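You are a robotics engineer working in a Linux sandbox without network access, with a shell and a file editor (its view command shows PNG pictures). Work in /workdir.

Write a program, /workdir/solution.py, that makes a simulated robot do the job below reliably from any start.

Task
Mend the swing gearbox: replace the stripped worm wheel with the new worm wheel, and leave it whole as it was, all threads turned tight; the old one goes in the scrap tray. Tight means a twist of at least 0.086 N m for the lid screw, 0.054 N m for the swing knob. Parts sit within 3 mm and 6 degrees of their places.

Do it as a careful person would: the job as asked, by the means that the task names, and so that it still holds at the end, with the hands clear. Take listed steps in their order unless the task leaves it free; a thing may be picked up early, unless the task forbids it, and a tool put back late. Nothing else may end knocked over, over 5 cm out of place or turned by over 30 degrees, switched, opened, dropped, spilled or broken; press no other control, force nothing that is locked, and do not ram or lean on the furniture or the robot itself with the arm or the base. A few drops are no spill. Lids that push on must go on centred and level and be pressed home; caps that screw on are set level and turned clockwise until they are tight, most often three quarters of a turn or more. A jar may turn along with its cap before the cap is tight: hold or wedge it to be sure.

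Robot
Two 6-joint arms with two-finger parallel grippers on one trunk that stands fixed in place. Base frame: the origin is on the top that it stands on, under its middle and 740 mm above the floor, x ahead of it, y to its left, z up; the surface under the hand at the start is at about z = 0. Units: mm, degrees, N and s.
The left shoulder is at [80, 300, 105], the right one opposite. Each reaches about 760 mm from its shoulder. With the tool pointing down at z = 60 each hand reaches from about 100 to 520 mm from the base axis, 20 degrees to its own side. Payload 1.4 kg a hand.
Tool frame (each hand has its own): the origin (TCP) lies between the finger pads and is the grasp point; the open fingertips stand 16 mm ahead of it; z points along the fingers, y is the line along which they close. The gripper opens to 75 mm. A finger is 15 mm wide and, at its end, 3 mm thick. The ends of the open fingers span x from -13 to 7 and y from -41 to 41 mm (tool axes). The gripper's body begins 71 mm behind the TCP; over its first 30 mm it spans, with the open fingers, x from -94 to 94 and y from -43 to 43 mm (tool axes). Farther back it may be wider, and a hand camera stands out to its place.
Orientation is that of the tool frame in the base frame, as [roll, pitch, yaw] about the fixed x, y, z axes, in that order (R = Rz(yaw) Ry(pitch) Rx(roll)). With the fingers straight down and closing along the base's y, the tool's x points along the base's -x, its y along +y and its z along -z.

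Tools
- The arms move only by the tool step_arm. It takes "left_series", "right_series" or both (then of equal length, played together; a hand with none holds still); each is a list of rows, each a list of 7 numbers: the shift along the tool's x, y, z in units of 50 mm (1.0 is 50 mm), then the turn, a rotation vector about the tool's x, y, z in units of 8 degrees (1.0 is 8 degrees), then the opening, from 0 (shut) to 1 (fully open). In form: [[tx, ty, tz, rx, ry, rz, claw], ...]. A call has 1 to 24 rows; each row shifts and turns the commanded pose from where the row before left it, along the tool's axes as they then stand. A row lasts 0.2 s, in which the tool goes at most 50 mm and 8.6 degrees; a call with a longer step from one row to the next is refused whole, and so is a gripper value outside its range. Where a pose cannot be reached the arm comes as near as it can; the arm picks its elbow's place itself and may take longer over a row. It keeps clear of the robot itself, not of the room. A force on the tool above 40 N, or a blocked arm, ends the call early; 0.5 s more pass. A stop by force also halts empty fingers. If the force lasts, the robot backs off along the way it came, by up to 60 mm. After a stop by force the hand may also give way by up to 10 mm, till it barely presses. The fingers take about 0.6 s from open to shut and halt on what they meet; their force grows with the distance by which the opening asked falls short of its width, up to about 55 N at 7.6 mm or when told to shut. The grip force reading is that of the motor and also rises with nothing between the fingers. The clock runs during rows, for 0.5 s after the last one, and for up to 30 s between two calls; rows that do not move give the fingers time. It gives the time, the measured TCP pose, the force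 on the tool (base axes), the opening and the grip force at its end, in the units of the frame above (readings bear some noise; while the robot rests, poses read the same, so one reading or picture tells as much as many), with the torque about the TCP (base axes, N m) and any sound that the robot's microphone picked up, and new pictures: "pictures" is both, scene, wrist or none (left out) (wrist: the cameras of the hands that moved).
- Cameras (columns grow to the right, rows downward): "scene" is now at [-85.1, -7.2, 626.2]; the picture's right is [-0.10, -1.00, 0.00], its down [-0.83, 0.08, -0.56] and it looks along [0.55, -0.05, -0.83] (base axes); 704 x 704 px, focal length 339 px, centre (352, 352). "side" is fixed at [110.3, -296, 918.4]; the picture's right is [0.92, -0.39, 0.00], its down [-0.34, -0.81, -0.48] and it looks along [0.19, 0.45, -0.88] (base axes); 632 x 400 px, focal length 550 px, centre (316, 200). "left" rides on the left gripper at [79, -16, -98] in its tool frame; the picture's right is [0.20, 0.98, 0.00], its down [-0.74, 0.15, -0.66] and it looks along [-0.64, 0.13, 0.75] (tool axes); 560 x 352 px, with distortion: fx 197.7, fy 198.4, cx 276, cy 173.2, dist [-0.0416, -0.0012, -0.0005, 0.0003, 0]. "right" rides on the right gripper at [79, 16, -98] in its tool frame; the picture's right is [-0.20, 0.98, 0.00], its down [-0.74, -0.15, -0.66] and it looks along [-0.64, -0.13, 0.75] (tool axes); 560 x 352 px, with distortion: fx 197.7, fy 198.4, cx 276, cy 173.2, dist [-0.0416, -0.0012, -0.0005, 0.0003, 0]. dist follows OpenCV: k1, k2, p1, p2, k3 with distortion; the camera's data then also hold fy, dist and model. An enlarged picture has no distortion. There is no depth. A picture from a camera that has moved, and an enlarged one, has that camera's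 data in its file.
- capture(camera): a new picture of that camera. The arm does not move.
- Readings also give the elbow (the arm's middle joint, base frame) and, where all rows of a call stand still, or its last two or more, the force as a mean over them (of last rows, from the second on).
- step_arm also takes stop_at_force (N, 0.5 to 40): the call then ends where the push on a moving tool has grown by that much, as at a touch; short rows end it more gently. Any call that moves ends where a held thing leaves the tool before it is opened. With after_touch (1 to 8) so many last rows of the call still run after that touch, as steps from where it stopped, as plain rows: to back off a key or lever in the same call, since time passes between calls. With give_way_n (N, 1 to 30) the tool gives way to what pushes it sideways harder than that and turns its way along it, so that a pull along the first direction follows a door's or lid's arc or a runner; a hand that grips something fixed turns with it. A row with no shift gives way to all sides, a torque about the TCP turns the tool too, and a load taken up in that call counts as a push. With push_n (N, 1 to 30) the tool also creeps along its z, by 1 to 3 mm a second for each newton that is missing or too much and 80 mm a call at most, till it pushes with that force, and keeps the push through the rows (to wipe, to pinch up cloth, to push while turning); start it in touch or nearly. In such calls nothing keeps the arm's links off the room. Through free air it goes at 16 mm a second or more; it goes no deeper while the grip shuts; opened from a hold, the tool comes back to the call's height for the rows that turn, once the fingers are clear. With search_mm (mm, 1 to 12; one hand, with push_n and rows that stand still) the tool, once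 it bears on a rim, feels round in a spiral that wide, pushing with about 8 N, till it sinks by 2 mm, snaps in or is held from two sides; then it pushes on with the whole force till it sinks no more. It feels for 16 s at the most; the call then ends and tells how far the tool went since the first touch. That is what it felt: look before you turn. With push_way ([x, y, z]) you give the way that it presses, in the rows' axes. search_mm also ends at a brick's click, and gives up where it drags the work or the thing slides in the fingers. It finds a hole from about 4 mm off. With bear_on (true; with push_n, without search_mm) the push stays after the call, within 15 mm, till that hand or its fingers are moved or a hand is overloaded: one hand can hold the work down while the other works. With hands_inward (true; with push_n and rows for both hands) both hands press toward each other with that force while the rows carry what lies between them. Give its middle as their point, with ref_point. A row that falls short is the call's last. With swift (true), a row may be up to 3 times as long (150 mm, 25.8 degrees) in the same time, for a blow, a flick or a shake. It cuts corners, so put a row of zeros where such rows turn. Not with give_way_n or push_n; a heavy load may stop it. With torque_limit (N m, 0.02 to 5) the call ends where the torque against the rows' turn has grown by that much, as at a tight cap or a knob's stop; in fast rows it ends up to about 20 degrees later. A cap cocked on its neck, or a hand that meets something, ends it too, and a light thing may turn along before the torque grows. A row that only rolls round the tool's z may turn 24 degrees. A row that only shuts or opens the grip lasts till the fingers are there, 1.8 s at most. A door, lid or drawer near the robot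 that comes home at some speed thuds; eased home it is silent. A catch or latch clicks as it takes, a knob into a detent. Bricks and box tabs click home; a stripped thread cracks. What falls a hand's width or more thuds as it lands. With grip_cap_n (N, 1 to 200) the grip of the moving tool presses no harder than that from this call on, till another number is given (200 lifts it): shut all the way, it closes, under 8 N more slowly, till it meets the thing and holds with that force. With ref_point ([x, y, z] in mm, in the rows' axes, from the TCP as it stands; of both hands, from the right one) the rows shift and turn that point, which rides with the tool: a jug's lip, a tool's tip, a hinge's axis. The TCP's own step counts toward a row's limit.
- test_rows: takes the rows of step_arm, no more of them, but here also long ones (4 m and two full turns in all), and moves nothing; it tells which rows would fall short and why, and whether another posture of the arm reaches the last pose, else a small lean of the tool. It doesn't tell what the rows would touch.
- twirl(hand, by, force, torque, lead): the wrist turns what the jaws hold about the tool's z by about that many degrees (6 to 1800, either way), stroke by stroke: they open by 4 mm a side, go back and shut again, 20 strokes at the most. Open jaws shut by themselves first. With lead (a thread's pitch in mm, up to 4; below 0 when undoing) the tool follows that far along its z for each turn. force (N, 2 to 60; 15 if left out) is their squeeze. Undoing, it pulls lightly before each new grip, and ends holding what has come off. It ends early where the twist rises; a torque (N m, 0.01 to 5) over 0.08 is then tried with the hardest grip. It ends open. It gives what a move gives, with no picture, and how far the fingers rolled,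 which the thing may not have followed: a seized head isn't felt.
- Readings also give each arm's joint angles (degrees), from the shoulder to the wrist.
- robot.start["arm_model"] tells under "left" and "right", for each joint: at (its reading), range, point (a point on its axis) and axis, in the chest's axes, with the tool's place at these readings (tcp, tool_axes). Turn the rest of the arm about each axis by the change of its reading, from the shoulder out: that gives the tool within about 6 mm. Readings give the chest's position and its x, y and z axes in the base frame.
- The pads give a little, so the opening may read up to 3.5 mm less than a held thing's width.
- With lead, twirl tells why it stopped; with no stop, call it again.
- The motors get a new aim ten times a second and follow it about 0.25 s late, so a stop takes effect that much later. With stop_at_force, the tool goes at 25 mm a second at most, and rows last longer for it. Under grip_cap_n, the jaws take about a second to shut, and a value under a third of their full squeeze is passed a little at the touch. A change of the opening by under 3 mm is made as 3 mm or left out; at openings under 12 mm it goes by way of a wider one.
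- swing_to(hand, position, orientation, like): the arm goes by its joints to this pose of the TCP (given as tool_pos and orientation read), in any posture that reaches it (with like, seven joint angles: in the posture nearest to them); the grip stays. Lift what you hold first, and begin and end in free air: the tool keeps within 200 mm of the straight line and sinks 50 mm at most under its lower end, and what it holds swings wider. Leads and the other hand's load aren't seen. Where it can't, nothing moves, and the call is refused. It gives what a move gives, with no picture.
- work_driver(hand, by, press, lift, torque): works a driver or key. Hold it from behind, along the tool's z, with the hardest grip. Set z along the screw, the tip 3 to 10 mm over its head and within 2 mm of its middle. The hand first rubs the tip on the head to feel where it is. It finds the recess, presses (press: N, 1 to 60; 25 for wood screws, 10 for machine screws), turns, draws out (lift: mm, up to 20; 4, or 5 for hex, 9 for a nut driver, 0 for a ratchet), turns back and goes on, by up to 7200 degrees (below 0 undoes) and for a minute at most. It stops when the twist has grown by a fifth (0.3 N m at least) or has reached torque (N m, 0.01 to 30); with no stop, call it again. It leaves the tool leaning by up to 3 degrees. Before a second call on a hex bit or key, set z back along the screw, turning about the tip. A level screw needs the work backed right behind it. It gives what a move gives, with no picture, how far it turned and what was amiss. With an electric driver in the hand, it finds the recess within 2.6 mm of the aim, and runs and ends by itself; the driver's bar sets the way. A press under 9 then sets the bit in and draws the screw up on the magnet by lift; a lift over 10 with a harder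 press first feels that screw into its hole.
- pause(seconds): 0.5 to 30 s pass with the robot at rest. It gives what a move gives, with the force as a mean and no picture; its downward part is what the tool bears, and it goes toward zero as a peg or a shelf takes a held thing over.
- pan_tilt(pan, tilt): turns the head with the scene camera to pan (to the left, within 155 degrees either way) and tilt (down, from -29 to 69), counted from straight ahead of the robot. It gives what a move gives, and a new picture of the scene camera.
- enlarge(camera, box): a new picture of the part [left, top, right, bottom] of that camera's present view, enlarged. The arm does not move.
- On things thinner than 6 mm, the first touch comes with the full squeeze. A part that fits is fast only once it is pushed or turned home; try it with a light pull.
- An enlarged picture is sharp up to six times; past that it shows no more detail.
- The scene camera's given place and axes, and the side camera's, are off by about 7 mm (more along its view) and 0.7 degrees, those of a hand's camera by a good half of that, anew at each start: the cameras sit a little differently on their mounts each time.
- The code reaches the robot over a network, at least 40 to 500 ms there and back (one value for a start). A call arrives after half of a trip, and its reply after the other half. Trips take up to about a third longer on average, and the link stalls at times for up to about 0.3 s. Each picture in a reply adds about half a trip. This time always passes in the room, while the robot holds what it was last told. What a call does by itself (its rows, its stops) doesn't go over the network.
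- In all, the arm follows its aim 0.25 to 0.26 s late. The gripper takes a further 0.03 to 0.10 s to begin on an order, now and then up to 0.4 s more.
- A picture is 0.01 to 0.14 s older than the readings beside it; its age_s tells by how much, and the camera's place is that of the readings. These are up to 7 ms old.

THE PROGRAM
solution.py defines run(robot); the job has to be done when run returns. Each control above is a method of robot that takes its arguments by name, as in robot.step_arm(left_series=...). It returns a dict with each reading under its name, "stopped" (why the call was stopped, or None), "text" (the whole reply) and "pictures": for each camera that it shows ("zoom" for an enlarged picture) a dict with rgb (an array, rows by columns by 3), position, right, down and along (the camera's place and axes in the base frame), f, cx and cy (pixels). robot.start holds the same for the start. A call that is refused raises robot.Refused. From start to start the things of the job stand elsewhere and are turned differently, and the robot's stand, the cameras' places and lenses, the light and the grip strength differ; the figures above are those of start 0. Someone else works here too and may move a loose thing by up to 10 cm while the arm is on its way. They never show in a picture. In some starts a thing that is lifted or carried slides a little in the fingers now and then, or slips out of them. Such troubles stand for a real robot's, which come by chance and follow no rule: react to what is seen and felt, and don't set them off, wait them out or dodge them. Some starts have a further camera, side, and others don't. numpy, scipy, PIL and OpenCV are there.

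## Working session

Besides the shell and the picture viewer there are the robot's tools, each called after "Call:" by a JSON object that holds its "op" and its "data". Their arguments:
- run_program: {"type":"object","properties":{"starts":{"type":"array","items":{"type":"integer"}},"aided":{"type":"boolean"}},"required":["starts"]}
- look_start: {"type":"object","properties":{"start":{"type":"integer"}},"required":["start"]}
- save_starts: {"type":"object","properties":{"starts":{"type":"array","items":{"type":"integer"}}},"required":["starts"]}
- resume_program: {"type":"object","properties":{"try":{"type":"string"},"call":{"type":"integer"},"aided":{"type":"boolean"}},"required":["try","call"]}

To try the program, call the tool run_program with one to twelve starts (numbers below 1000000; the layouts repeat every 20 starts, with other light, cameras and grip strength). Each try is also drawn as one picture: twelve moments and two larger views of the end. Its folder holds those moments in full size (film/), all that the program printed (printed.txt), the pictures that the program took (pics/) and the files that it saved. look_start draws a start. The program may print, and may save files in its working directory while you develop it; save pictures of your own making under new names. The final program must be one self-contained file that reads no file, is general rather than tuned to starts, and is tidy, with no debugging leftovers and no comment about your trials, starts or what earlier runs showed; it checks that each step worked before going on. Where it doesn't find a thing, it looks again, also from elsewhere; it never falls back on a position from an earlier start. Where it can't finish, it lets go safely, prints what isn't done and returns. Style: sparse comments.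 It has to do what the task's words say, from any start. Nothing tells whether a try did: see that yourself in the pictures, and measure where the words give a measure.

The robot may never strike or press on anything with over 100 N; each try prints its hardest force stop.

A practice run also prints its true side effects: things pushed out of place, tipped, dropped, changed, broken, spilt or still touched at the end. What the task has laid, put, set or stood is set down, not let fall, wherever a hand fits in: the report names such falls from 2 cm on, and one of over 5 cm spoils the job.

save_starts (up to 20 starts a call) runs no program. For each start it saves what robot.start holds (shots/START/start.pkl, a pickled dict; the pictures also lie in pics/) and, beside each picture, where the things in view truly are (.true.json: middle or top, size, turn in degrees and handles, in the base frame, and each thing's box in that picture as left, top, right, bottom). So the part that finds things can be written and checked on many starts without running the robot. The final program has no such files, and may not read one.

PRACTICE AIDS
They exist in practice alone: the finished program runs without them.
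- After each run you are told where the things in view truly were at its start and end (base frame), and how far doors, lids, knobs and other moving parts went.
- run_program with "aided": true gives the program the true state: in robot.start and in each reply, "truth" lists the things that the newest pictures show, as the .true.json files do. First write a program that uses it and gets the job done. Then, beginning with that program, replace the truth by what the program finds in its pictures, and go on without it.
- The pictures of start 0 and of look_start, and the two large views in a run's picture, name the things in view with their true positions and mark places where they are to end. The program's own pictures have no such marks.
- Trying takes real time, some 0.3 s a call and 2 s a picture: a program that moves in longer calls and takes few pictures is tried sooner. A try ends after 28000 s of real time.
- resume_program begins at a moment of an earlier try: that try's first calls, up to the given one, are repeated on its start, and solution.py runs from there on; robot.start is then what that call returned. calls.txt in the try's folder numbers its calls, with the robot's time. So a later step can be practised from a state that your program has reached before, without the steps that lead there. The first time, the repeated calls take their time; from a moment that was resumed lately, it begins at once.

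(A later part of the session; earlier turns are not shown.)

Call:
{"op": "run_program", "data": {"starts": [7], "aided": true}}

```text
start 7: the program ran to its end; ended at 365 s after 40 calls; force stops 0; side effects: gb lid is still touched; gb knob is still touched; picture: runs/010_start7/film.png
truly, at the start (base frame, mm): new worm wheel middle [192.0, 71.0, 23.0], turned -81.0 degrees; gearbox lid middle [220.0, -95.0, 43.0], turned -90.0 degrees; lid screw middle [220.0, -133.0, 55.0], turned -90.0 degrees; swing knob middle [217.0, -71.0, 69.0], turned -90.0 degrees; scrap top [325.0, -19.0, 16.0], turned -46.0 degrees; gearbox leaflet middle [545.0, -95.0, 133.0], turned -90.0 degrees; gearbox board middle [265.0, -95.0, 13.0], turned -90.0 degrees; gearbox housing middle [220.0, -88.0, 40.0], turned -90.0 degrees; scrap tray middle [325.0, -19.0, 23.0], turned -46.0 degrees
truly, at the end (base frame, mm): new worm wheel middle [192.0, 71.0, 23.0], turned -81.0 degrees; gearbox lid middle [221.0, -96.0, 43.0], turned -90.0 degrees; lid screw middle [221.0, -134.0, 55.0], turned -87.0 degrees; swing knob middle [218.0, -72.0, 69.0], turned -42.0 degrees; scrap top [325.0, -19.0, 16.0], turned -46.0 degrees; gearbox housing middle [221.0, -89.0, 40.0], turned -90.0 degrees; gearbox board middle [265.0, -95.0, 13.0], turned -90.0 degrees; scrap tray middle [325.0, -19.0, 23.0], turned -46.0 degrees; gearbox leaflet middle [545.0, -95.0, 133.0], turned -90.0 degrees
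.3  0.25 0.08] innov [ 0.15 -0.61 -0.06] 0.86 lag [-0.54  1.    0.68 -0.67 -0.87 -0.78]
  align 1 err [-0.4  -0.22 -0.12] [-0.36  0.07 -0.07] innov [-0.07  0.12  0.05] 0.87 lag [-0.41  1.21  0.48 -0.37 -0.67 -0.53]
  align 2 err [-0.12  0.52  1.74] [ 0.24 -0.36  0.18] innov [-0.09 -0.19 -0.23] 0.89 lag [-0.23  0.84  0.52 -0.42 -0.5  -0.58]
  align 3 err [ 0.39 -0.19 -0.83] [ 0.11  0.21 -0.02] innov [-0.02  0.21  0.24] 0.89 lag [-0.4   0.91  0.58 -0.54 -0.75 -0.73]
 t 26.1 [226.9, -85.3, 89.2] [179.4, -3.9, -127.5] F [-0.8, 0.4, 2.6] T [-0.1, -0.03, -0.03] w 45.0 0.1 q [51.9, 13.7, 0.0, 98.1, 72.1, 89.4, -0.6] 
twirl t 93.7 [225.1, -84.1, 76.9] [176.6, 4.7, -3.6] F [-0.4, -0.4, 0.0] T [-0.01, -0.01, 0.0] w 75.0 0.0 q [59.2, 0.9, 0.0, 114.1, 70.1, 87.4, -117.5] 
fingers rolled: -102.0 | strokes: 4
[-4.43 24.17 77.06] lean [2.09 0.32] yaw 174.1 0.7992237120677488
twirl t 163.9 [224.0, -87.0, 70.6] [175.6, 3.5, -2.9] F [1.1, 0.8, 2.1] T [-0.07, -0.05, -0.07] w 75.0 0.1 q [60.1, 0.8, 0.0, 115.9, 68.8, 88.9, -117.2] 
fingers rolled: -3.0 | strokes: 3
[-4.89 20.03 70.73] lean [0.9  1.37] yaw 174.5 0.8194147037830121
[{'name': 'swing knob', 'centre': [217.0, -71.0, 69.0], 'size': [23.0, 23.0, 26.0], 'yaw': 9.0, 'tilt': 0, 'foot_top_z': [56.0, 82.0]}]
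twirl t 242.9 [219.9, -89.4, 70.9] [174.5, 3.4, -1.8] F [0.8, 1.6, 0.7] T [-0.07, -0.02, -0.02] w 75.0 0.0 q [61.0, 0.6, 0.0, 116.2, 69.8, 89.5, -117.4] 
fingers rolled: -3.0 | strokes: 3
[-9.63 17.57 70.83] lean [0.81 2.54] yaw 175.6 0.82328190743338
[{'name': 'swing knob', 'centre': [217.0, -71.0, 69.0], 'size': [23.0, 23.0, 26.0], 'yaw': 10.0, 'tilt': 0, 'foot_top_z': [56.0, 82.0]}]
twirl t 319.2 [217.3, -88.9, 71.2] [175.0, 2.1, -0.6] F [0.2, 1.8, 2.1] T [-0.08, -0.07, -0.01] w 75.0 0.1 q [62.1, -0.7, 0.0, 117.5, 68.5, 90.5, -117.3] 
fingers rolled: -3.0 | strokes: 3
[-12.49  18.57  71.3 ] lean [-0.57  2.03] yaw 176.7 0.8204152249134948
[{'name': 'swing knob', 'centre': [217.0, -71.0, 69.0], 'size': [23.0, 23.0, 26.0], 'yaw': 9.0, 'tilt': 0, 'foot_top_z': [56.0, 82.0]}]
twirl t 364.1 [210.9, -83.2, 69.0] [174.9, 4.1, -0.3] F [1.7, 3.8, 2.9] T [0.02, 0.03, -0.05] w 0.3 0.0 q [62.8, 0.7, 0.0, 116.4, 69.3, 88.7, -117.1] the grip shut on nothing
fingers rolled: -2.0 | strokes: 3 | stopped: the grip shut on nothing
[-20.13  25.28  68.59] lean [1.48 2.18] yaw 177.5 0.8415395284327324
[{'name': 'swing knob', 'centre': [218.0, -72.0, 69.0], 'size': [23.0, 23.0, 26.0], 'yaw': -42.0, 'tilt': 0, 'foot_top_z': [56.0, 82.0]}]
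```

```bash
cd /workdir && ls && cat vis.py
```

```text
__pycache__
arm.py
bundle.py
dev.py
fits.pkl
fits2.pkl
kin.py
lay.py
lib0.py
lib1.py
models.py
mont.py
mounts.pkl
pics
plot.py
runs
shots
solution.py
start0
t1.py
t10.py
t11.py
t2.py
t3.py
t4.py
t5.py
t6.py
t7.py
t8.py
t9.py
vis.py
import cv2
import numpy as np
from scipy.spatial import ConvexHull
from scipy.spatial.transform import Rotation


def vec(*a):
    return np.array(a, float)


def unit(v):
    return v / np.maximum(np.linalg.norm(v, axis=-1, keepdims=True), 1e-9)


def rot(v):
    return Rotation.from_rotvec(v).as_matrix()


def rotvec(R):
    return Rotation.from_matrix(R).as_rotvec()


def frame(p=(0, 0, 0), R=None):
    T = np.eye(4)
    T[:3, 3] = p
    if R is not None:
        T[:3, :3] = R
    return T


def inv(T):
    return frame(-T[:3, :3].T @ T[:3, 3], T[:3, :3].T)


def apply(T, X):
    return np.asarray(X, float) @ T[:3, :3].T + T[:3, 3]


def twist(x):
    return frame(x[:3], rot(x[3:]))


class View:
    """A picture with its lens model and colour gradients."""

    def __init__(self, pic):
        self.rgb = np.asarray(pic["rgb"])
        self.h, self.w = self.rgb.shape[:2]
        self.f = vec(pic["f"], pic.get("fy", pic["f"]))
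        self.c = vec(pic["cx"], pic["cy"])
        self.k = pic.get("dist")
        R = np.column_stack([pic["right"], pic["down"], pic["along"]])
        self.told = frame(pic["position"], Rotation.from_matrix(R).as_matrix())
        self.pose = self.told
        self.image = self.rgb.astype(np.float32)
        self.level = cv2.GaussianBlur(self.image, (0, 0), 2.5) + 12
        self.slopes = {}

    def gradient(self, blur):
        if blur not in self.slopes:
            g = cv2.GaussianBlur(self.image, (0, 0), blur)
            self.slopes[blur] = [cv2.Sobel(g, cv2.CV_32F, *d) * (blur + 0.5) / 3.2 for d in ((1, 0), (0, 1))]
        return self.slopes[blur]

    def pixels(self, C):
        """Pixels of points given in the camera's frame."""
        a = C[..., :2] / np.maximum(C[..., 2:], 1.0)
        if self.k is not None:
            k1, k2, p1, p2 = self.k[:4]
            x, y = a[..., 0], a[..., 1]
            r = np.minimum(x * x + y * y, 4.0)
            s = 1 + k1 * r + k2 * r * r
            a = np.stack([x * s + 2 * p1 * x * y + p2 * (r + 2 * x * x),
                          y * s + p1 * (r + 2 * y * y) + 2 * p2 * x * y], -1)
        return a * self.f + self.c

    def project(self, X):
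        return self.pixels(apply(inv(self.pose), X))

    def on_plane(self, u, z):
        a = (np.asarray(u, float) - self.c) / self.f
        b = a.copy()
        for _ in range(6):
            ray = np.concatenate([b, np.ones_like(b[..., :1])], -1)
            b = b + a - (self.pixels(ray * 100) - self.c) / self.f
        d = np.concatenate([b, np.ones_like(b[..., :1])], -1) @ self.pose[:3, :3].T
        o = self.pose[:3, 3]
        return o + d * ((z - o[2]) / d[..., 2:])

    def inside(self, u, margin=3):
        return ((u > margin) & (u < vec(self.w, self.h) - margin)).all(-1)

    def sample(self, image, u):
        m = (np.asarray(u) - 0.5).astype(np.float32)
        out = cv2.remap(image, m.reshape(-1, m.shape[-2], 2), None, cv2.INTER_LINEAR, borderMode=cv2.BORDER_CONSTANT)
        return out.reshape(m.shape[:-1] + (-1,))


class Shape:
    """Sample points on a thing's edges, and the convex solids that may hide them."""

    def __init__(self, step=2.0):
        self.step = step
        self.rows = np.zeros((0, 17))
        self.tubes = []
        self.solids = []
        self.names = []

    def add(self, X, T, inner, tint, weight, name, facing=(0, 0, 0)):
        X = np.atleast_2d(X)
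        n = len(X)
        tint = np.zeros(3) if tint is None else unit(vec(*tint))
        self.names.append(name)
        cols = [X, unit(np.broadcast_to(T, X.shape)), np.broadcast_to(inner, X.shape), np.tile(tint, (n, 1)),
                np.full((n, 1), weight), np.full((n, 1), len(self.names) - 1), np.broadcast_to(facing, X.shape)]
        self.rows = np.vstack([self.rows, np.hstack(cols)])

    def line(self, a, b, inner=(0, 0, 0), tint=None, weight=1.0, step=None, name="", facing=(0, 0, 0)):
        a, b = vec(*a), vec(*b)
        length = np.linalg.norm(b - a)
        n = max(2, int(length / (step or self.step)))
        t = np.linspace(min(1.2 / length, 0.25), max(1 - 1.2 / length, 0.75), n)[:, None]
        self.add(a + t * (b - a), b - a, vec(*inner), tint, weight, name, facing)

    def rectangle(self, x, y, z, name="", side=0, **how):
        """side: 1 keeps the edges whose wall faces the camera, -1 those whose wall is turned away."""
        c = [(x[0], y[0], z), (x[1], y[0], z), (x[1], y[1], z), (x[0], y[1], z)]
        for i in range(4):
            out = vec(*((0, -1, 0), (1, 0, 0), (0, 1, 0), (-1, 0, 0))[i])
            self.line(c[i], c[(i + 1) % 4], (np.mean(x), np.mean(y), z), name=name, facing=side * out, **how)

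    def circle(self, centre, r, tint=None, weight=1.0, name="", side=0):
        a = np.linspace(0, 2 * np.pi, max(16, int(8 * r / self.step)), endpoint=False)
        d = np.column_stack([np.cos(a), np.sin(a), 0 * a])
        self.add(vec(*centre) + r * d, np.cross([0, 0, 1], d), vec(*centre), tint, weight, name, side * d)

    def tube(self, xy, r, z, tint=None, weight=1.0, solid=True):
        self.tubes.append((vec(*xy), r, z, tint, weight))
        if solid:
            a = np.linspace(0, 2 * np.pi, 16, endpoint=False)
            self.solid([(xy[0] + (r - 0.2) * np.cos(t), xy[1] + (r - 0.2) * np.sin(t), h)
                        for t in a for h in (z[0] + 0.2, z[1] - 0.2)])

    def solid(self, corners):
        self.solids.append(np.unique(ConvexHull(np.array(corners, float)).equations.round(5), axis=0))

    def block(self, x, y, z, e=0.3):
        self.solid([(a, b, c) for a in (x[0] + e, x[1] - e) for b in (y[0] + e, y[1] - e) for c in (z[0] + e, z[1] - e)])

    def edges(self, eye):
        """The samples together with the round parts' outlines as seen from eye."""
        extra = Shape(self.step / 2)
        for xy, r, z, tint, weight in self.tubes:
            d = eye[:2] - xy
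            far = np.linalg.norm(d)
            if far > 1.5 * r and weight > 0:
                for s in (1, -1):
                    p = xy + r * (r * d + s * np.sqrt(far ** 2 - r ** 2) * vec(-d[1], d[0])) / far ** 2
                    extra.line((*p, z[0]), (*p, z[1]), (*xy, np.mean(z)), tint, weight)
        extra.rows[:, 13] = -1
        return np.vstack([self.rows, extra.rows])

    def hides(self, eye, X):
        hidden = np.zeros(len(X), bool)
        for planes in self.solids:
            a = planes[:, :3] @ eye + planes[:, 3]
            d = (X - eye) @ planes[:, :3].T
            t = -a / np.where(np.abs(d) < 1e-9, 1e-9, d)
            enter = np.where(d < 0, t, 0).max(1)
            leave = np.where(d >= 0, t, 1).min(1)
            hidden |= np.maximum(enter, 0) < np.minimum(leave, 1)
        return hidden


def visible_edges(view, shape, T, others):
    """Edge samples of a shape placed at T in the camera's frame, without those that others hide."""
    eye = inv(T)[:3, 3]
    rows = shape.edges(eye)
    C = apply(T, rows[:, :3])
    keep = (C[:, 2] > 30) & view.inside(view.pixels(C)) & (((eye - rows[:, :3]) * rows[:, 14:]).sum(1) >= 0)
    rows, C = rows[keep], C[keep]
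    keep = ~shape.hides(eye, rows[:, :3])
    for other, S in others:
        keep &= ~other.hides(inv(S)[:3, 3], apply(inv(S), C))
    rows, C = rows[keep], C[keep]
    u = view.pixels(C)
    t = unit(view.pixels(C + 0.2 * rows[:, 3:6] @ T[:3, :3].T) - u)
    n = np.column_stack([-t[:, 1], t[:, 0]])
    n *= np.where(((u - view.pixels(apply(T, rows[:, 6:9]))) * n).sum(1) < 0, -1, 1)[:, None]
    return rows, u, n


def edge_response(view, u, n, tint, blur, local=False):
    """Strength of the expected edge at pixels u (samples x places x 2)."""
    level = np.maximum(view.sample(view.level, u), 12)
    if not local:
        level = level.mean(1, keepdims=True)
    gx, gy = (view.sample(g, u) / level for g in view.gradient(blur))
    nx, ny = n[:, 0, None, None], n[:, 1, None, None]
    across, along = gx * nx + gy * ny, gy * nx - gx * ny
    signed = np.abs(tint).sum(1)[:, None] > 0
    a = np.where(signed, -(across * tint[:, None]).sum(2), np.linalg.norm(across, axis=2))
    b = np.where(signed, np.abs((along * tint[:, None]).sum(2)), np.linalg.norm(along, axis=2))
    return a, b


def fit(views, shape, start, spread, reach=6.0, rounds=3, floor=0.035):
    """Refine the pose of a shape against the edges in (view, frame-to-camera, hiding shapes) triples.

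    spread gives the prior's deviations in the shape's own axes (mm, degrees).
    Returns the pose, the share of samples that lie on an edge, and the pose's covariance."""
    sd = np.r_[spread[:3], np.radians(spread[3:])]
    x = np.zeros(6)
    share, H = 0.0, np.diag(1 / sd ** 2)
    for k in range(rounds):
        r = max(2.5, reach / 2 ** k)
        steps = np.arange(-r, r + 0.01, 0.5)
        data = []
        for view, A, others in views:
            rows, u, n = visible_edges(view, shape, A @ start @ twist(x), others)
            if len(rows) < 3:
                continue
            a, b = edge_response(view, u[:, None] + steps[:, None] * n[:, None], n, rows[:, 9:12], 1.0 if r < 8 else 1.5)
            mid, lo, hi = a[:, 1:-1], a[:, :-2], a[:, 2:]
            power = np.where((mid >= lo) & (mid > hi) & (mid > floor) & (mid > 1.5 * b[:, 1:-1]), mid, 0)
            place = steps[1:-1] + 0.25 * (lo - hi) / np.minimum(lo - 2 * mid + hi, -1e-6)
            best = np.argsort(-power, 1)[:, :3]
            power, place = np.take_along_axis(power, best, 1), np.take_along_axis(place, best, 1)
            data.append((view, A @ start, rows, u, n, np.minimum(power / (5 * floor), 1), np.clip(place, -r, r)))
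        if not data:
            return start, 0.0, np.diag(sd ** 2)
        strength = np.vstack([d[5] for d in data])
        place = np.vstack([d[6] for d in data])
        weight = np.concatenate([d[2][:, 12] for d in data])

        def offsets(y):
            M = twist(y)
            return np.concatenate([((v.pixels(apply(B @ M, rows[:, :3])) - u) * n).sum(1) for v, B, rows, u, n, _, _ in data])

        now = offsets(x)
        h = vec(0.01, 0.01, 0.01, 1e-4, 1e-4, 1e-4)
        J = np.column_stack([(offsets(x + h * e) - now) / (h @ e) for e in np.eye(6)])
        dx = np.zeros(6)
        for s in np.geomspace(r / 2, max(0.6, r / 5), 8):
            miss = place - (now + J @ dx)[:, None]
            p = strength * np.exp(-0.5 * (miss / s) ** 2)
            w = weight[:, None] * p / (p.sum(1, keepdims=True) + 0.3) / (4 * s * s)
            H = J.T @ (J * w.sum(1)[:, None]) + np.diag(1 / sd ** 2)
            dx += np.linalg.solve(H, J.T @ (w * miss).sum(1) - (x + dx) / sd ** 2)
        x += dx
        miss = np.abs(place - (now + J @ dx)[:, None])
        share = float(weight @ ((miss < 1.0) & (strength > 0)).any(1) / weight.sum())
    return start @ twist(x), share, np.linalg.inv(H)


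def sweep(view, shape, T, others, reach, rolls=(0,), blur=2.0):
    """Coarse search over turns of the camera; returns the shape's pose in the camera's frame."""
    g = np.arange(-reach, reach + 0.1, blur)
    shifts = np.stack(np.meshgrid(g, g), -1).reshape(-1, 2)
    best = (-1.0, T)
    for roll in rolls:
        S = frame(R=rot(np.radians(roll) * unit(T[:3, 3]))) @ T
        rows, u, n = visible_edges(view, shape, S, others)
        if len(rows) < 10:
            continue
        pick = np.linspace(0, len(rows) - 1, min(len(rows), 220)).astype(int)
        rows, n = rows[pick], n[pick]
        turns = Rotation.from_rotvec(np.column_stack([-shifts[:, 1], shifts[:, 0], 0 * shifts[:, 0]]) / view.f[0]).as_matrix()
        u = view.pixels(np.einsum("kij,nj->nki", turns, apply(S, rows[:, :3])))
        a, b = edge_response(view, u, n, rows[:, 9:12], blur, True)
        score = rows[:, 12] @ np.clip(a - b, 0, 0.2) / rows[:, 12].sum()
        score = score * (1 - 0.15 * (shifts ** 2).sum(1) / reach ** 2)
        k = score.argmax()
        if score[k] > best[0]:
            best = (score[k], frame(R=turns[k]) @ S)
    return best[1]
```

```bash
cd /workdir && cat models.py && cat arm.py
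```

```text
from vis import *

BRIGHT, DARK, WOOD, CREAM, SLATE = (1, 1, 1), (-1, -1, -1), (1, 0, -1), (0.2, 0.5, 1), (-1, -0.5, 0.3)
UP = vec(0, 0, 1)
BOARD_TOP = 12.0
SPINDLE, POST, HOLDER = vec(-3, 24), vec(0, -38), vec(-25, -130)


def landmarks():
    s = Shape(2.5)
    s.rectangle((-75, 165), (-250, 250), 11.3, tint=WOOD, step=8, side=-1)
    s.rectangle((-75, 165), (-250, 250), 3.7, tint=WOOD, step=8, side=1, weight=0.3)
    s.rectangle((-66, -47.9), (-55.1, 55.1), 12.1, tint=CREAM)
    s.block((-38.5, 38.5), (-62.5, 62.5), (12, 23))
    s.block((-28, 28), (-52, 52), (12, 36))
    return s


def bench():
    s = landmarks()
    x, y = (-38.55, 38.55), (-62.55, 62.55)
    s.rectangle(x, y, 23, side=-1, tint=DARK, weight=0.2)
    s.rectangle(x, y, 23, side=1, tint=BRIGHT, weight=0.3)
    s.rectangle(x, y, 12, side=1, tint=DARK, weight=0.3)
    x, y = HOLDER[0] + vec(-11, 11), HOLDER[1] + vec(-11, 11)
    s.rectangle(x, y, 25.7, side=-1, tint=DARK, weight=0.2)
    s.rectangle(x, y, 25.7, side=1, tint=BRIGHT, weight=0.3)
    s.circle((*HOLDER, 25.7), 2.85, tint=DARK)
    s.block(x, y, (12, 25.7))
    return s


def lid(s=None, z=0.0):
    """The lid, with its foot at height z."""
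    s = s or Shape(2.5)
    x, y = (-28.05, 28.05), (-52, 52)
    s.rectangle(x, y, z + 20.15, side=-1, tint=SLATE)
    s.rectangle(x, y, z + 20.15, side=1, tint=BRIGHT, weight=0.5)
    s.rectangle(x, y, z, side=1, tint=DARK, weight=0.5)
    s.block(x, y, (z, z + 20.15))
    return s


def finger_outline(width, eye_y):
    s = Shape(1.6)
    for side in (1, -1):
        def at(x, y, z):
            return x, side * (width / 2 + y), z
        front, back, heel = at(4.9, -0.2, 14.45), at(-7.8, -0.25, 13.55), at(-41.5, 1.35, -25)
        tip, knee, root = at(5.0, 2.7, 15.4), at(5.3, 7.6, -12.45), at(5.7, 16.7, -35)
        tint = (-1, -0.8, -0.4)
        s.line(back, heel, at(0, 8, -10), tint, weight=0.5)
        s.line(front, back, at(0, 8, 0), tint, step=2.5)
        s.line(front, tip, at(0, 2, -10), tint, weight=3)
        s.line(tip, knee, at(0, -5, 0), tint)
        s.line(knee, root, at(0, -5, -20), tint)
    return s


def gripper(width):
    s = Shape()
    for side in (1, -1):
        y = width / 2
        for part in ([(6.5, -1.2, 16.5), (6.5, 4, 16.5), (-9, -1.2, 16), (-9, 4, 16), (7, -1.2, -13), (7, 9, -13), (-33, -1.2, -13), (-33, 8, -13)],
                     [(7, -1.2, -12), (7, 9, -12), (-33, -1.2, -12), (-33, 8, -12), (9, -1.2, -72), (9, 30, -58), (9, 30, -72), (-85, 0, -72), (-85, 22, -72)]):
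            s.solid([(a, side * (y + b), c) for a, b, c in part])
    s.block((-95, 5), (-62, 62), (-110, -66))
    return s
from models import *

JOINTS = [0, 1, 3, 4, 5, 6]
OPEN = 75.0


def spin(deg):
    return rot(np.radians(deg) * UP)


def down(p, yaw):
    """Tool pose at p with the fingers straight down."""
    return frame(p, spin(yaw) @ np.diag([-1.0, 1, -1]))


def raised(T, dz):
    return frame(dz * UP) @ T


def gap(A, B):
    """Shift and turn that lead from pose B to pose A."""
    return np.r_[A[:3, 3] - B[:3, 3], rotvec(A[:3, :3] @ B[:3, :3].T)]


def between(A, B, t):
    d = gap(B, A) * t
    return frame(A[:3, 3] + d[:3], rot(d[3:]) @ A[:3, :3])


class Chain:
    """Kinematics of one arm, as its motors read it."""

    def __init__(self, start, side):
        m, chest = start["arm_model"][side], vec(*start["chest position"])
        self.at = np.radians(m["at"])[JOINTS]
        self.limits = np.radians(np.array(m["range"])[JOINTS] + [2.0, -2.0])
        self.points = np.array(m["point"])[JOINTS] + chest
        self.axes = unit(np.array(m["axis"])[JOINTS])
        self.tool = frame(chest + m["tcp"], Rotation.from_matrix(np.transpose(m["tool_axes"])).as_matrix())

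    def pose(self, q, jacobian=False):
        T, axes, points = np.eye(4), [], []
        for R, a, p in zip(rot(self.axes * (q - self.at)[:, None]), self.axes, self.points):
            axes.append(T[:3, :3] @ a)
            points.append(apply(T, p))
            T = T @ frame(p - R @ p, R)
        T = T @ self.tool
        if jacobian:
            return T, np.vstack([np.cross(axes, T[:3, 3] - np.array(points)).T, np.transpose(axes)])
        return T

    def solve(self, goal, q, bounded=True):
        """Joint angles for a pose; at a joint's end the place is kept and the tool leans."""
        q = np.array(q, float)
        lo, hi = self.limits.T if bounded else (-9.0, 9.0)
        w = vec(1, 1, 1, 30, 30, 30)
        for _ in range(40):
            T, J = self.pose(q, True)
            e, J = gap(goal, T) * w, J * w[:, None]
            d = np.linalg.solve(J.T @ J + 2 * np.eye(6), J.T @ e)
            J = J * ~(((q >= hi) & (d > 0)) | ((q <= lo) & (d < 0)))
            d = np.linalg.solve(J.T @ J + 2 * np.eye(6), J.T @ e)
            q = np.clip(q + d * min(1, 0.25 / max(np.abs(d).max(), 1e-9)), lo, hi)
            if np.abs(d).max() < 2e-5:
                break
        return q


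class Hand:
    """One arm, steered in the board's frame by what its camera sees.

    A Kalman filter holds how the true pose departs from the readings: joint offsets,
    joint play, and a shift and tilt of the arm's foot."""

    PLAY = np.radians([0.25, 0.15, 0.15, 0.15, 0.15, 0.2])

    def __init__(self, robot, side, board):
        self.robot, self.side, self.board = robot, side, board
        self.chain = Chain(robot.start, side)
        self.foot = frame(self.chain.points[0])
        self.error = np.zeros(17)
        self.cov = np.diag(np.r_[np.radians([1, 1.2, 1.2, 2.5, 2.5, 2.5]), self.PLAY, 10, 6, 4, np.radians([0.4, 0.8])] ** 2)
        self.lag = np.zeros(6)
        self.mount = None
        self.load = None
        self.note(robot.start)
        self.command = self.read
        self.opening = OPEN
        self.fixed_at = self.q
        cam = View(robot.start["pictures"][side])
        self.mount = inv(self.read) @ cam.told

    def note(self, reply):
        s = self.side
        self.reply = reply
        self.read = frame(reply[s + "_tool_pos"], Rotation.from_euler("xyz", reply[s + "_orientation"], degrees=True).as_matrix())
        self.q = self.chain.solve(self.read, np.radians(reply[s + "_joint angles"])[JOINTS], False)
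        self.width = reply[s + "_width"]
        return reply

    def stand(self, error):
        return inv(self.board) @ self.foot @ twist(np.r_[error[12:], 0]) @ inv(self.foot)

    def predict(self, q, error=None):
        e = self.error if error is None else error
        return self.stand(e) @ self.chain.pose(q + e[:6] + e[6:12])

    @property
    def pose(self):
        return self.predict(self.q)

    def joints_for(self, goal, seed=None):
        """Motor angles that truly bring the tool to goal."""
        offset = self.error[:6] + self.error[6:12]
        seed = self.q if seed is None else seed
        ideal = self.chain.solve(inv(self.stand(self.error)) @ goal, seed + offset, False) - offset
        lo, hi = self.chain.limits.T
        if ((ideal > lo) & (ideal < hi)).all():
            return ideal
        q = np.clip(ideal, lo, hi)
        for _ in range(3):
            now, d = self.chain.pose(q), gap(self.board @ goal, self.board @ self.predict(q))
            q = self.chain.solve(frame(now[:3, 3] + d[:3], rot(d[3:]) @ now[:3, :3]), q)
        return q

    def learn(self, seen, spread):
        """Take in a measured tool pose with its covariance."""
        keep = np.ones(17)
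        keep[6:12] = np.exp(-np.abs(self.q - self.fixed_at).max() / 0.1 - 0.2)
        self.fixed_at = self.q
        self.error *= keep
        self.cov *= np.outer(keep, keep)
        self.cov[6:12, 6:12] += np.diag(self.PLAY ** 2 * (1 - keep[6] ** 2))
        prior = self.error.copy()
        h = np.r_[np.full(12, 1e-4), 0.01, 0.01, 0.01, 1e-4, 1e-4]
        for _ in range(2):
            now = self.pose
            H = np.column_stack([gap(self.predict(self.q, self.error + h * e), now) / (h @ e) for e in np.eye(17)])
            K = self.cov @ H.T @ np.linalg.inv(H @ self.cov @ H.T + spread)
            self.error = prior + K @ (gap(seen, now) + H @ (self.error - prior))
        self.cov = self.cov - K @ H @ self.cov

    def rows_through(self, poses, opening):
        rows = []
        for T in poses:
            d = inv(self.command) @ T
            n = int(max(1, np.ceil(np.linalg.norm(d[:3, 3]) / 48), np.ceil(np.degrees(np.linalg.norm(rotvec(d[:3, :3]))) / 8.3)))
            start = self.command
            for i in range(1, n + 1):
                step = between(start, T, i / n)
                d = inv(self.command) @ step
                rows.append([float(v) for v in (*d[:3, 3] / 50, *np.degrees(rotvec(d[:3, :3])) / 8, opening / OPEN)])
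                self.command = step
        return rows

    def send(self, poses, opening=None, **options):
        """Play commanded poses, a row each. Returns why the arm stopped, if it did."""
        self.opening = self.opening if opening is None else float(np.clip(opening, 0, OPEN))
        rows = self.rows_through(poses, self.opening)
        for i in range(0, len(rows), 24):
            reply = self.note(self.robot.step_arm(**{self.side + "_series": rows[i:i + 24]}, **options))
            if reply["stopped"]:
                self.command = self.read
                return reply["stopped"]
        return None

    def aim(self, q):
        return self.chain.pose(np.clip(q + self.lag, *self.chain.limits.T))

    def line(self, A, B, step, turn=7.0):
        """Motor angles along a straight line, step mm apart."""
        d = gap(B, A)
        n = int(max(1, np.ceil(np.linalg.norm(d[:3]) / step), np.ceil(np.degrees(np.linalg.norm(d[3:])) / turn)))
        path, q = [], self.q
        for i in range(1, n + 1):
            q = self.joints_for(between(A, B, i / n), q)
            path.append(q)
        return path

    def go(self, *goals, step=25.0, opening=None, **options):
        path, A = [], self.pose
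        for B in goals:
            path += self.line(A, B, step)
            A = B
        return self.send([self.aim(q) for q in path], opening, **options)

    def stroke(self, goal, rise=15.0, opening=None, free=True, **options):
        """Come down on goal so that friction holds each joint back by the same amount every time."""
        top = raised(goal, rise)
        q = self.joints_for(top)
        back = self.joints_for(raised(top, 6), q) + np.radians([1.2, -2.6, 0, 0, 1.8, 2.0])
        path = [q] if self.pose[2, 3] < top[2, 3] - 5 else []
        path += [back, back, (back + q) / 2, q] + self.line(top, goal, 5.0)
        stop = self.send([self.aim(q) for q in path + path[-1:]], opening, **options)
        if free and not stop:
            self.lag = self.chain.solve(self.command, self.q, False) - self.q
        return stop

    def picture(self, box=None):
        if box is None:
            return View(self.robot.capture(camera=self.side)["pictures"][self.side])
        return View(self.robot.enlarge(camera=self.side, box=[float(v) for v in box])["pictures"]["zoom"])

    def blockers(self):
        """What rides with the tool and hides the board, in the camera's frame."""
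        M = inv(self.mount)
        return [(gripper(self.width), M)] + ([(self.load[0], M @ self.load[1])] if self.load else [])

    def fix(self, scene, view=None, wide=False):
        """Measure the true pose against the board. Returns the view, or None if the board wasn't recognised."""
        view = view or self.picture()
        hide = self.blockers()
        seen = [(view, np.eye(4), hide)]
        T = inv(self.pose @ self.mount)
        share = 0.0
        if not wide:
            found, share, cov = fit(seen, scene, T, (2, 2, 2, 0.6, 0.6, 0.6), reach=5)
        if share < 0.68:
            marks = landmarks()
            marks.solids = scene.solids
            S = sweep(view, marks, T, hide, 30 if wide else 12, (-6, -3, 0, 3, 6) if wide else (0,))
            S = fit(seen, marks, S, (12, 12, 12, 4, 4, 4), reach=16, rounds=4)[0]
            other = fit(seen, scene, S, (3, 3, 3, 1, 1, 1), reach=4)
            if other[1] > share + 0.03:
                found, share, cov = other
        self.share = share
        if share < 0.55:
            return None
        tool = inv(found) @ inv(self.mount)
        A = np.eye(6)
        A[:3, 3:] = np.cross(np.eye(3), tool[:3, 3]).T
        self.learn(tool, A @ cov @ A.T + np.diag(vec(0.1, 0.1, 0.1, 5e-4, 5e-4, 5e-4) ** 2))
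        view.pose = inv(found)
        return view

    def calibrate(self):
        """Find where the camera sits by the outline of the fingers."""
        A, seen = inv(self.mount), []
        for opening in (50, OPEN):
            self.send([self.command] * 4, opening)
            seen.append((self.picture((176, 105, 376, 231)), finger_outline(self.width, 0)))
        view, outline = seen[-1]
        S = sweep(view, outline, A, [], 42, blur=3.0)
        T = frame(A[:3, :3].T @ (apply(S, 10 * UP) - apply(A, 10 * UP)))
        T = fit([(view, A, [])], outline, T, (4, 3, 4, 0.2, 0.2, 0.2), reach=16, rounds=4)[0]
        fits = [fit([(v, A, [])], s, T, (2, 2, 2, 0.1, 0.1, 0.1), reach=4) for v, s in seen]
        print('calib', [(f[0][:3, 3].round(2), round(f[1], 2)) for f in fits])
        if min(f[1] for f in fits) < 0.6:
            return False
        self.mount = inv(A @ between(fits[0][0], fits[1][0], 0.5))
        return True
```

```bash
cd /workdir && cat solution.py && cat dev.py && cat runs/010_start7/printed.txt | head -100; ls runs/010_start7 runs/010_start7/pics; cat runs/010_start7/calls.txt
```

```text
import sys, pickle
sys.path.insert(0,'/workdir')
from arm import *
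from dev import *
def align(H,S,goal,tol=0.5,n=5,**k):
    for i in range(n):
        H.stroke(goal,**k); pred=H.pose; v=H.fix(S); e=gap(goal,H.pose)
        print('  align',i,'err',e[:3],np.degrees(e[3:]),'innov',gap(H.pose,pred)[:3],round(H.share,2),'lag',np.degrees(H.lag))
        if np.linalg.norm(e[:2])<tol and abs(e[2])<1.5: break
def run(robot):
    r=robot.start
    G=np.array([t['centre'] for t in r['truth'] if t['name']=='gearbox lid'][0])*[1,1,0]
    H=Hand(robot,'right',frame(G)); h='right'
    S=lid(bench(),32.5)
    H.go(down((0,-80,130),50)); H.fix(S,wide=True); print(pr(H.pose),H.share)
    H.calibrate(); H.fix(S); print(pr(H.pose),H.share)
    yaw=50
    H.go(down((*SPINDLE,125),yaw),opening=45)
    align(H,S,down((*SPINDLE,115),yaw),n=2,tol=0)
    align(H,S,down((*SPINDLE,84),yaw),n=4,tol=0,rise=18)
    H.picture((206,100,346,188))
    show(H.reply,h)
    r=H.note(robot.twirl(hand=h,by=-360,lead=-1.0)); show(r,h,'twirl'); print(extra(r))
    H.fix(S); print(pr(H.pose),H.share); H.picture((206,100,346,188))
    for i in range(4):
        r=H.note(robot.twirl(hand=h,by=-720,lead=-1.0)); show(r,h,'twirl'); print(extra(r))
        H.fix(S); print(pr(H.pose),H.share); H.picture((206,100,346,188))
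        print([t for t in robot.capture(camera='scene')['truth'] if 'knob' in t['name']])
        if H.width<24: break
from models import *
import json
np.set_printoptions(precision=2, suppress=True, linewidth=200)
def canvas(view, scale=2):
    return cv2.resize(np.clip(255*(view.rgb[..., ::-1]/255.)**0.7,0,255).astype(np.uint8), None, fx=scale, fy=scale, interpolation=cv2.INTER_CUBIC)
def draw(view, shape, T, others=(), scale=2, im=None, col=(0,255,0)):
    if im is None: im = canvas(view, scale)
    rows, u, n = visible_edges(view, shape, T, others)
    for p in u:
        cv2.circle(im, (int((p[0]*scale-0.5)*8), int((p[1]*scale-0.5)*8)), 5, col, -1, cv2.LINE_AA, 3)
    return im
def load(f):
    c = json.load(open(f[:-4] + '.json')); c['rgb'] = cv2.imread(f)[..., ::-1]
    return c
def show(r,h,tag=''):
    print(tag,'t',r['time'],r[h+'_tool_pos'],r[h+'_orientation'],'F',r[h+'_contact_force'],'T',r[h+'_ft_torque'],'w',r[h+'_width'],r[h+'_finger_force'],'q',r[h+'_joint angles'],r['stopped'] or '')
def extra(r):
    keys=('left_','right_','chest','time','head','pictures')
    return ' | '.join(l for l in r['text'].split('\n') if not l.startswith(keys))
def pr(T):
    return f"{T[:3,3]} lean {np.degrees(T[:2,2]*np.sign(T[2,2]))} yaw {np.degrees(np.arctan2(-T[0,1],T[1,1])):.1f}"
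[ -6.47 -67.83 130.45] lean [-2.62 -3.03] yaw 46.3 0.90192968543484
calib [(array([-2.71,  2.69,  1.18]), 0.9), (array([-2.71,  2.67,  1.24]), 0.9)]
[ -6.53 -65.19 129.61] lean [-2.73 -3.06] yaw 46.7 0.8977183320220298
  align 0 err [ 0.98 -2.14 -3.73] [-0.04  1.18 -0.01] innov [-0.35  1.14 -3.  ] 0.88 lag [-0.46  0.72  0.8  -0.66 -0.58 -0.61]
  align 1 err [-0.36  0.37  1.09] [-0.19  0.09 -0.  ] innov [ 0.17  0.24 -0.07] 0.88 lag [-0.31  0.92  0.33 -0.26 -0.44 -0.45]
  align 0 err [ 0.03  0.46 -1.83] [0.3  0.25 0.08] innov [ 0.15 -0.61 -0.06] 0.86 lag [-0.54  1.    0.68 -0.67 -0.87 -0.78]
  align 1 err [-0.4  -0.22 -0.12] [-0.36  0.07 -0.07] innov [-0.07  0.12  0.05] 0.87 lag [-0.41  1.21  0.48 -0.37 -0.67 -0.53]
  align 2 err [-0.12  0.52  1.74] [ 0.24 -0.36  0.18] innov [-0.09 -0.19 -0.23] 0.89 lag [-0.23  0.84  0.52 -0.42 -0.5  -0.58]
  align 3 err [ 0.39 -0.19 -0.83] [ 0.11  0.21 -0.02] innov [-0.02  0.21  0.24] 0.89 lag [-0.4   0.91  0.58 -0.54 -0.75 -0.73]
 t 26.1 [226.9, -85.3, 89.2] [179.4, -3.9, -127.5] F [-0.8, 0.4, 2.6] T [-0.1, -0.03, -0.03] w 45.0 0.1 q [51.9, 13.7, 0.0, 98.1, 72.1, 89.4, -0.6] 
twirl t 93.7 [225.1, -84.1, 76.9] [176.6, 4.7, -3.6] F [-0.4, -0.4, 0.0] T [-0.01, -0.01, 0.0] w 75.0 0.0 q [59.2, 0.9, 0.0, 114.1, 70.1, 87.4, -117.5] 
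fingers rolled: -102.0 | strokes: 4
[-4.43 24.17 77.06] lean [2.09 0.32] yaw 174.1 0.7992237120677488
twirl t 163.9 [224.0, -87.0, 70.6] [175.6, 3.5, -2.9] F [1.1, 0.8, 2.1] T [-0.07, -0.05, -0.07] w 75.0 0.1 q [60.1, 0.8, 0.0, 115.9, 68.8, 88.9, -117.2] 
fingers rolled: -3.0 | strokes: 3
[-4.89 20.03 70.73] lean [0.9  1.37] yaw 174.5 0.8194147037830121
[{'name': 'swing knob', 'centre': [217.0, -71.0, 69.0], 'size': [23.0, 23.0, 26.0], 'yaw': 9.0, 'tilt': 0, 'foot_top_z': [56.0, 82.0]}]
twirl t 242.9 [219.9, -89.4, 70.9] [174.5, 3.4, -1.8] F [0.8, 1.6, 0.7] T [-0.07, -0.02, -0.02] w 75.0 0.0 q [61.0, 0.6, 0.0, 116.2, 69.8, 89.5, -117.4] 
fingers rolled: -3.0 | strokes: 3
[-9.63 17.57 70.83] lean [0.81 2.54] yaw 175.6 0.82328190743338
[{'name': 'swing knob', 'centre': [217.0, -71.0, 69.0], 'size': [23.0, 23.0, 26.0], 'yaw': 10.0, 'tilt': 0, 'foot_top_z': [56.0, 82.0]}]
twirl t 319.2 [217.3, -88.9, 71.2] [175.0, 2.1, -0.6] F [0.2, 1.8, 2.1] T [-0.08, -0.07, -0.01] w 75.0 0.1 q [62.1, -0.7, 0.0, 117.5, 68.5, 90.5, -117.3] 
fingers rolled: -3.0 | strokes: 3
[-12.49  18.57  71.3 ] lean [-0.57  2.03] yaw 176.7 0.8204152249134948
[{'name': 'swing knob', 'centre': [217.0, -71.0, 69.0], 'size': [23.0, 23.0, 26.0], 'yaw': 9.0, 'tilt': 0, 'foot_top_z': [56.0, 82.0]}]
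twirl t 364.1 [210.9, -83.2, 69.0] [174.9, 4.1, -0.3] F [1.7, 3.8, 2.9] T [0.02, 0.03, -0.05] w 0.3 0.0 q [62.8, 0.7, 0.0, 116.4, 69.3, 88.7, -117.1] the grip shut on nothing
fingers rolled: -2.0 | strokes: 3 | stopped: the grip shut on nothing
[-20.13  25.28  68.59] lean [1.48 2.18] yaw 177.5 0.8415395284327324
[{'name': 'swing knob', 'centre': [218.0, -72.0, 69.0], 'size': [23.0, 23.0, 26.0], 'yaw': -42.0, 'tilt': 0, 'foot_top_z': [56.0, 82.0]}]
runs/010_start7:
calls.txt
film
film.png
pics
printed.txt
solution.py

runs/010_start7/pics:
000_left.json
000_left.png
000_right.json
000_right.png
000_scene.json
000_scene.png
000_side.json
000_side.png
002_right.json
002_right.png
004_zoom.json
004_zoom.png
007_zoom.json
007_zoom.png
008_right.json
008_right.png
011_right.json
011_right.png
014_right.json
014_right.png
016_right.json
016_right.png
019_right.json
019_right.png
021_right.json
021_right.png
024_right.json
024_right.png
025_zoom.json
025_zoom.png
028_right.json
028_right.png
029_zoom.json
029_zoom.png
032_right.json
032_right.png
033_zoom.json
033_zoom.png
034_scene.json
034_scene.png
037_right.json
037_right.png
038_zoom.json
038_zoom.png
039_scene.json
039_scene.png
042_right.json
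042_right.png
043_zoom.json
043_zoom.png
044_scene.json
044_scene.png
047_right.json
047_right.png
048_zoom.json
048_zoom.png
049_scene.json
049_scene.png
1 2.3 s step_arm
2 2.5 s capture
3 4.5 s step_arm
4 4.7 s enlarge
5 6.6 s step_arm
6 6.8 s enlarge
7 7.2 s capture
8 8.8 s step_arm
9 11.3 s step_arm
10 11.4 s capture
11 14.1 s step_arm
12 14.3 s capture
13 16.9 s step_arm
14 17.2 s capture
15 20.1 s step_arm
16 20.3 s capture
17 23.1 s step_arm
18 23.3 s capture
19 26.1 s step_arm
20 26.3 s capture
21 26.6 s enlarge
22 93.7 s twirl
23 93.9 s capture
24 94.2 s enlarge
25 163.9 s twirl
26 164.1 s capture
27 164.5 s enlarge
28 164.8 s capture
29 242.9 s twirl
30 243.2 s capture
31 243.6 s enlarge
32 243.8 s capture
33 319.2 s twirl
34 319.4 s capture
35 319.7 s enlarge
36 320.0 s capture
37 364.1 s twirl
38 364.3 s capture
39 364.6 s enlarge
40 364.9 s capture
```

```bash
cd /workdir && python3 mont.py /tmp/m1.png 3 1 runs/010_start7/pics/024_right.png runs/010_start7/pics/025_zoom.png runs/010_start7/pics/028_right.png runs/010_start7/pics/029_zoom.png runs/010_start7/pics/033_zoom.png runs/010_start7/pics/038_zoom.png; cat mont.py
```

```text
import sys, cv2, numpy as np
def mont(files,out,cols=2,scale=1.0,label=True):
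    ims=[cv2.imread(f) if isinstance(f,str) else f for f in files]
    ims=[cv2.resize(i,None,fx=scale,fy=scale,interpolation=cv2.INTER_AREA if scale<1 else cv2.INTER_CUBIC) for i in ims]
    H=max(i.shape[0] for i in ims);W=max(i.shape[1] for i in ims)
    rows=(len(ims)+cols-1)//cols
    g=np.zeros((rows*H,cols*W,3),np.uint8)
    for k,i in enumerate(ims):
        y,x=k//cols*H,k%cols*W
        g[y:y+i.shape[0],x:x+i.shape[1]]=i
        if label and isinstance(files[k],str): cv2.putText(g,files[k].split('/')[-1][:-4],(x+3,y+14),0,0.45,(0,255,255),1)
    cv2.imwrite(out,g)
if __name__=='__main__':
    mont(sys.argv[4:],sys.argv[1],int(sys.argv[2]),float(sys.argv[3]))
```

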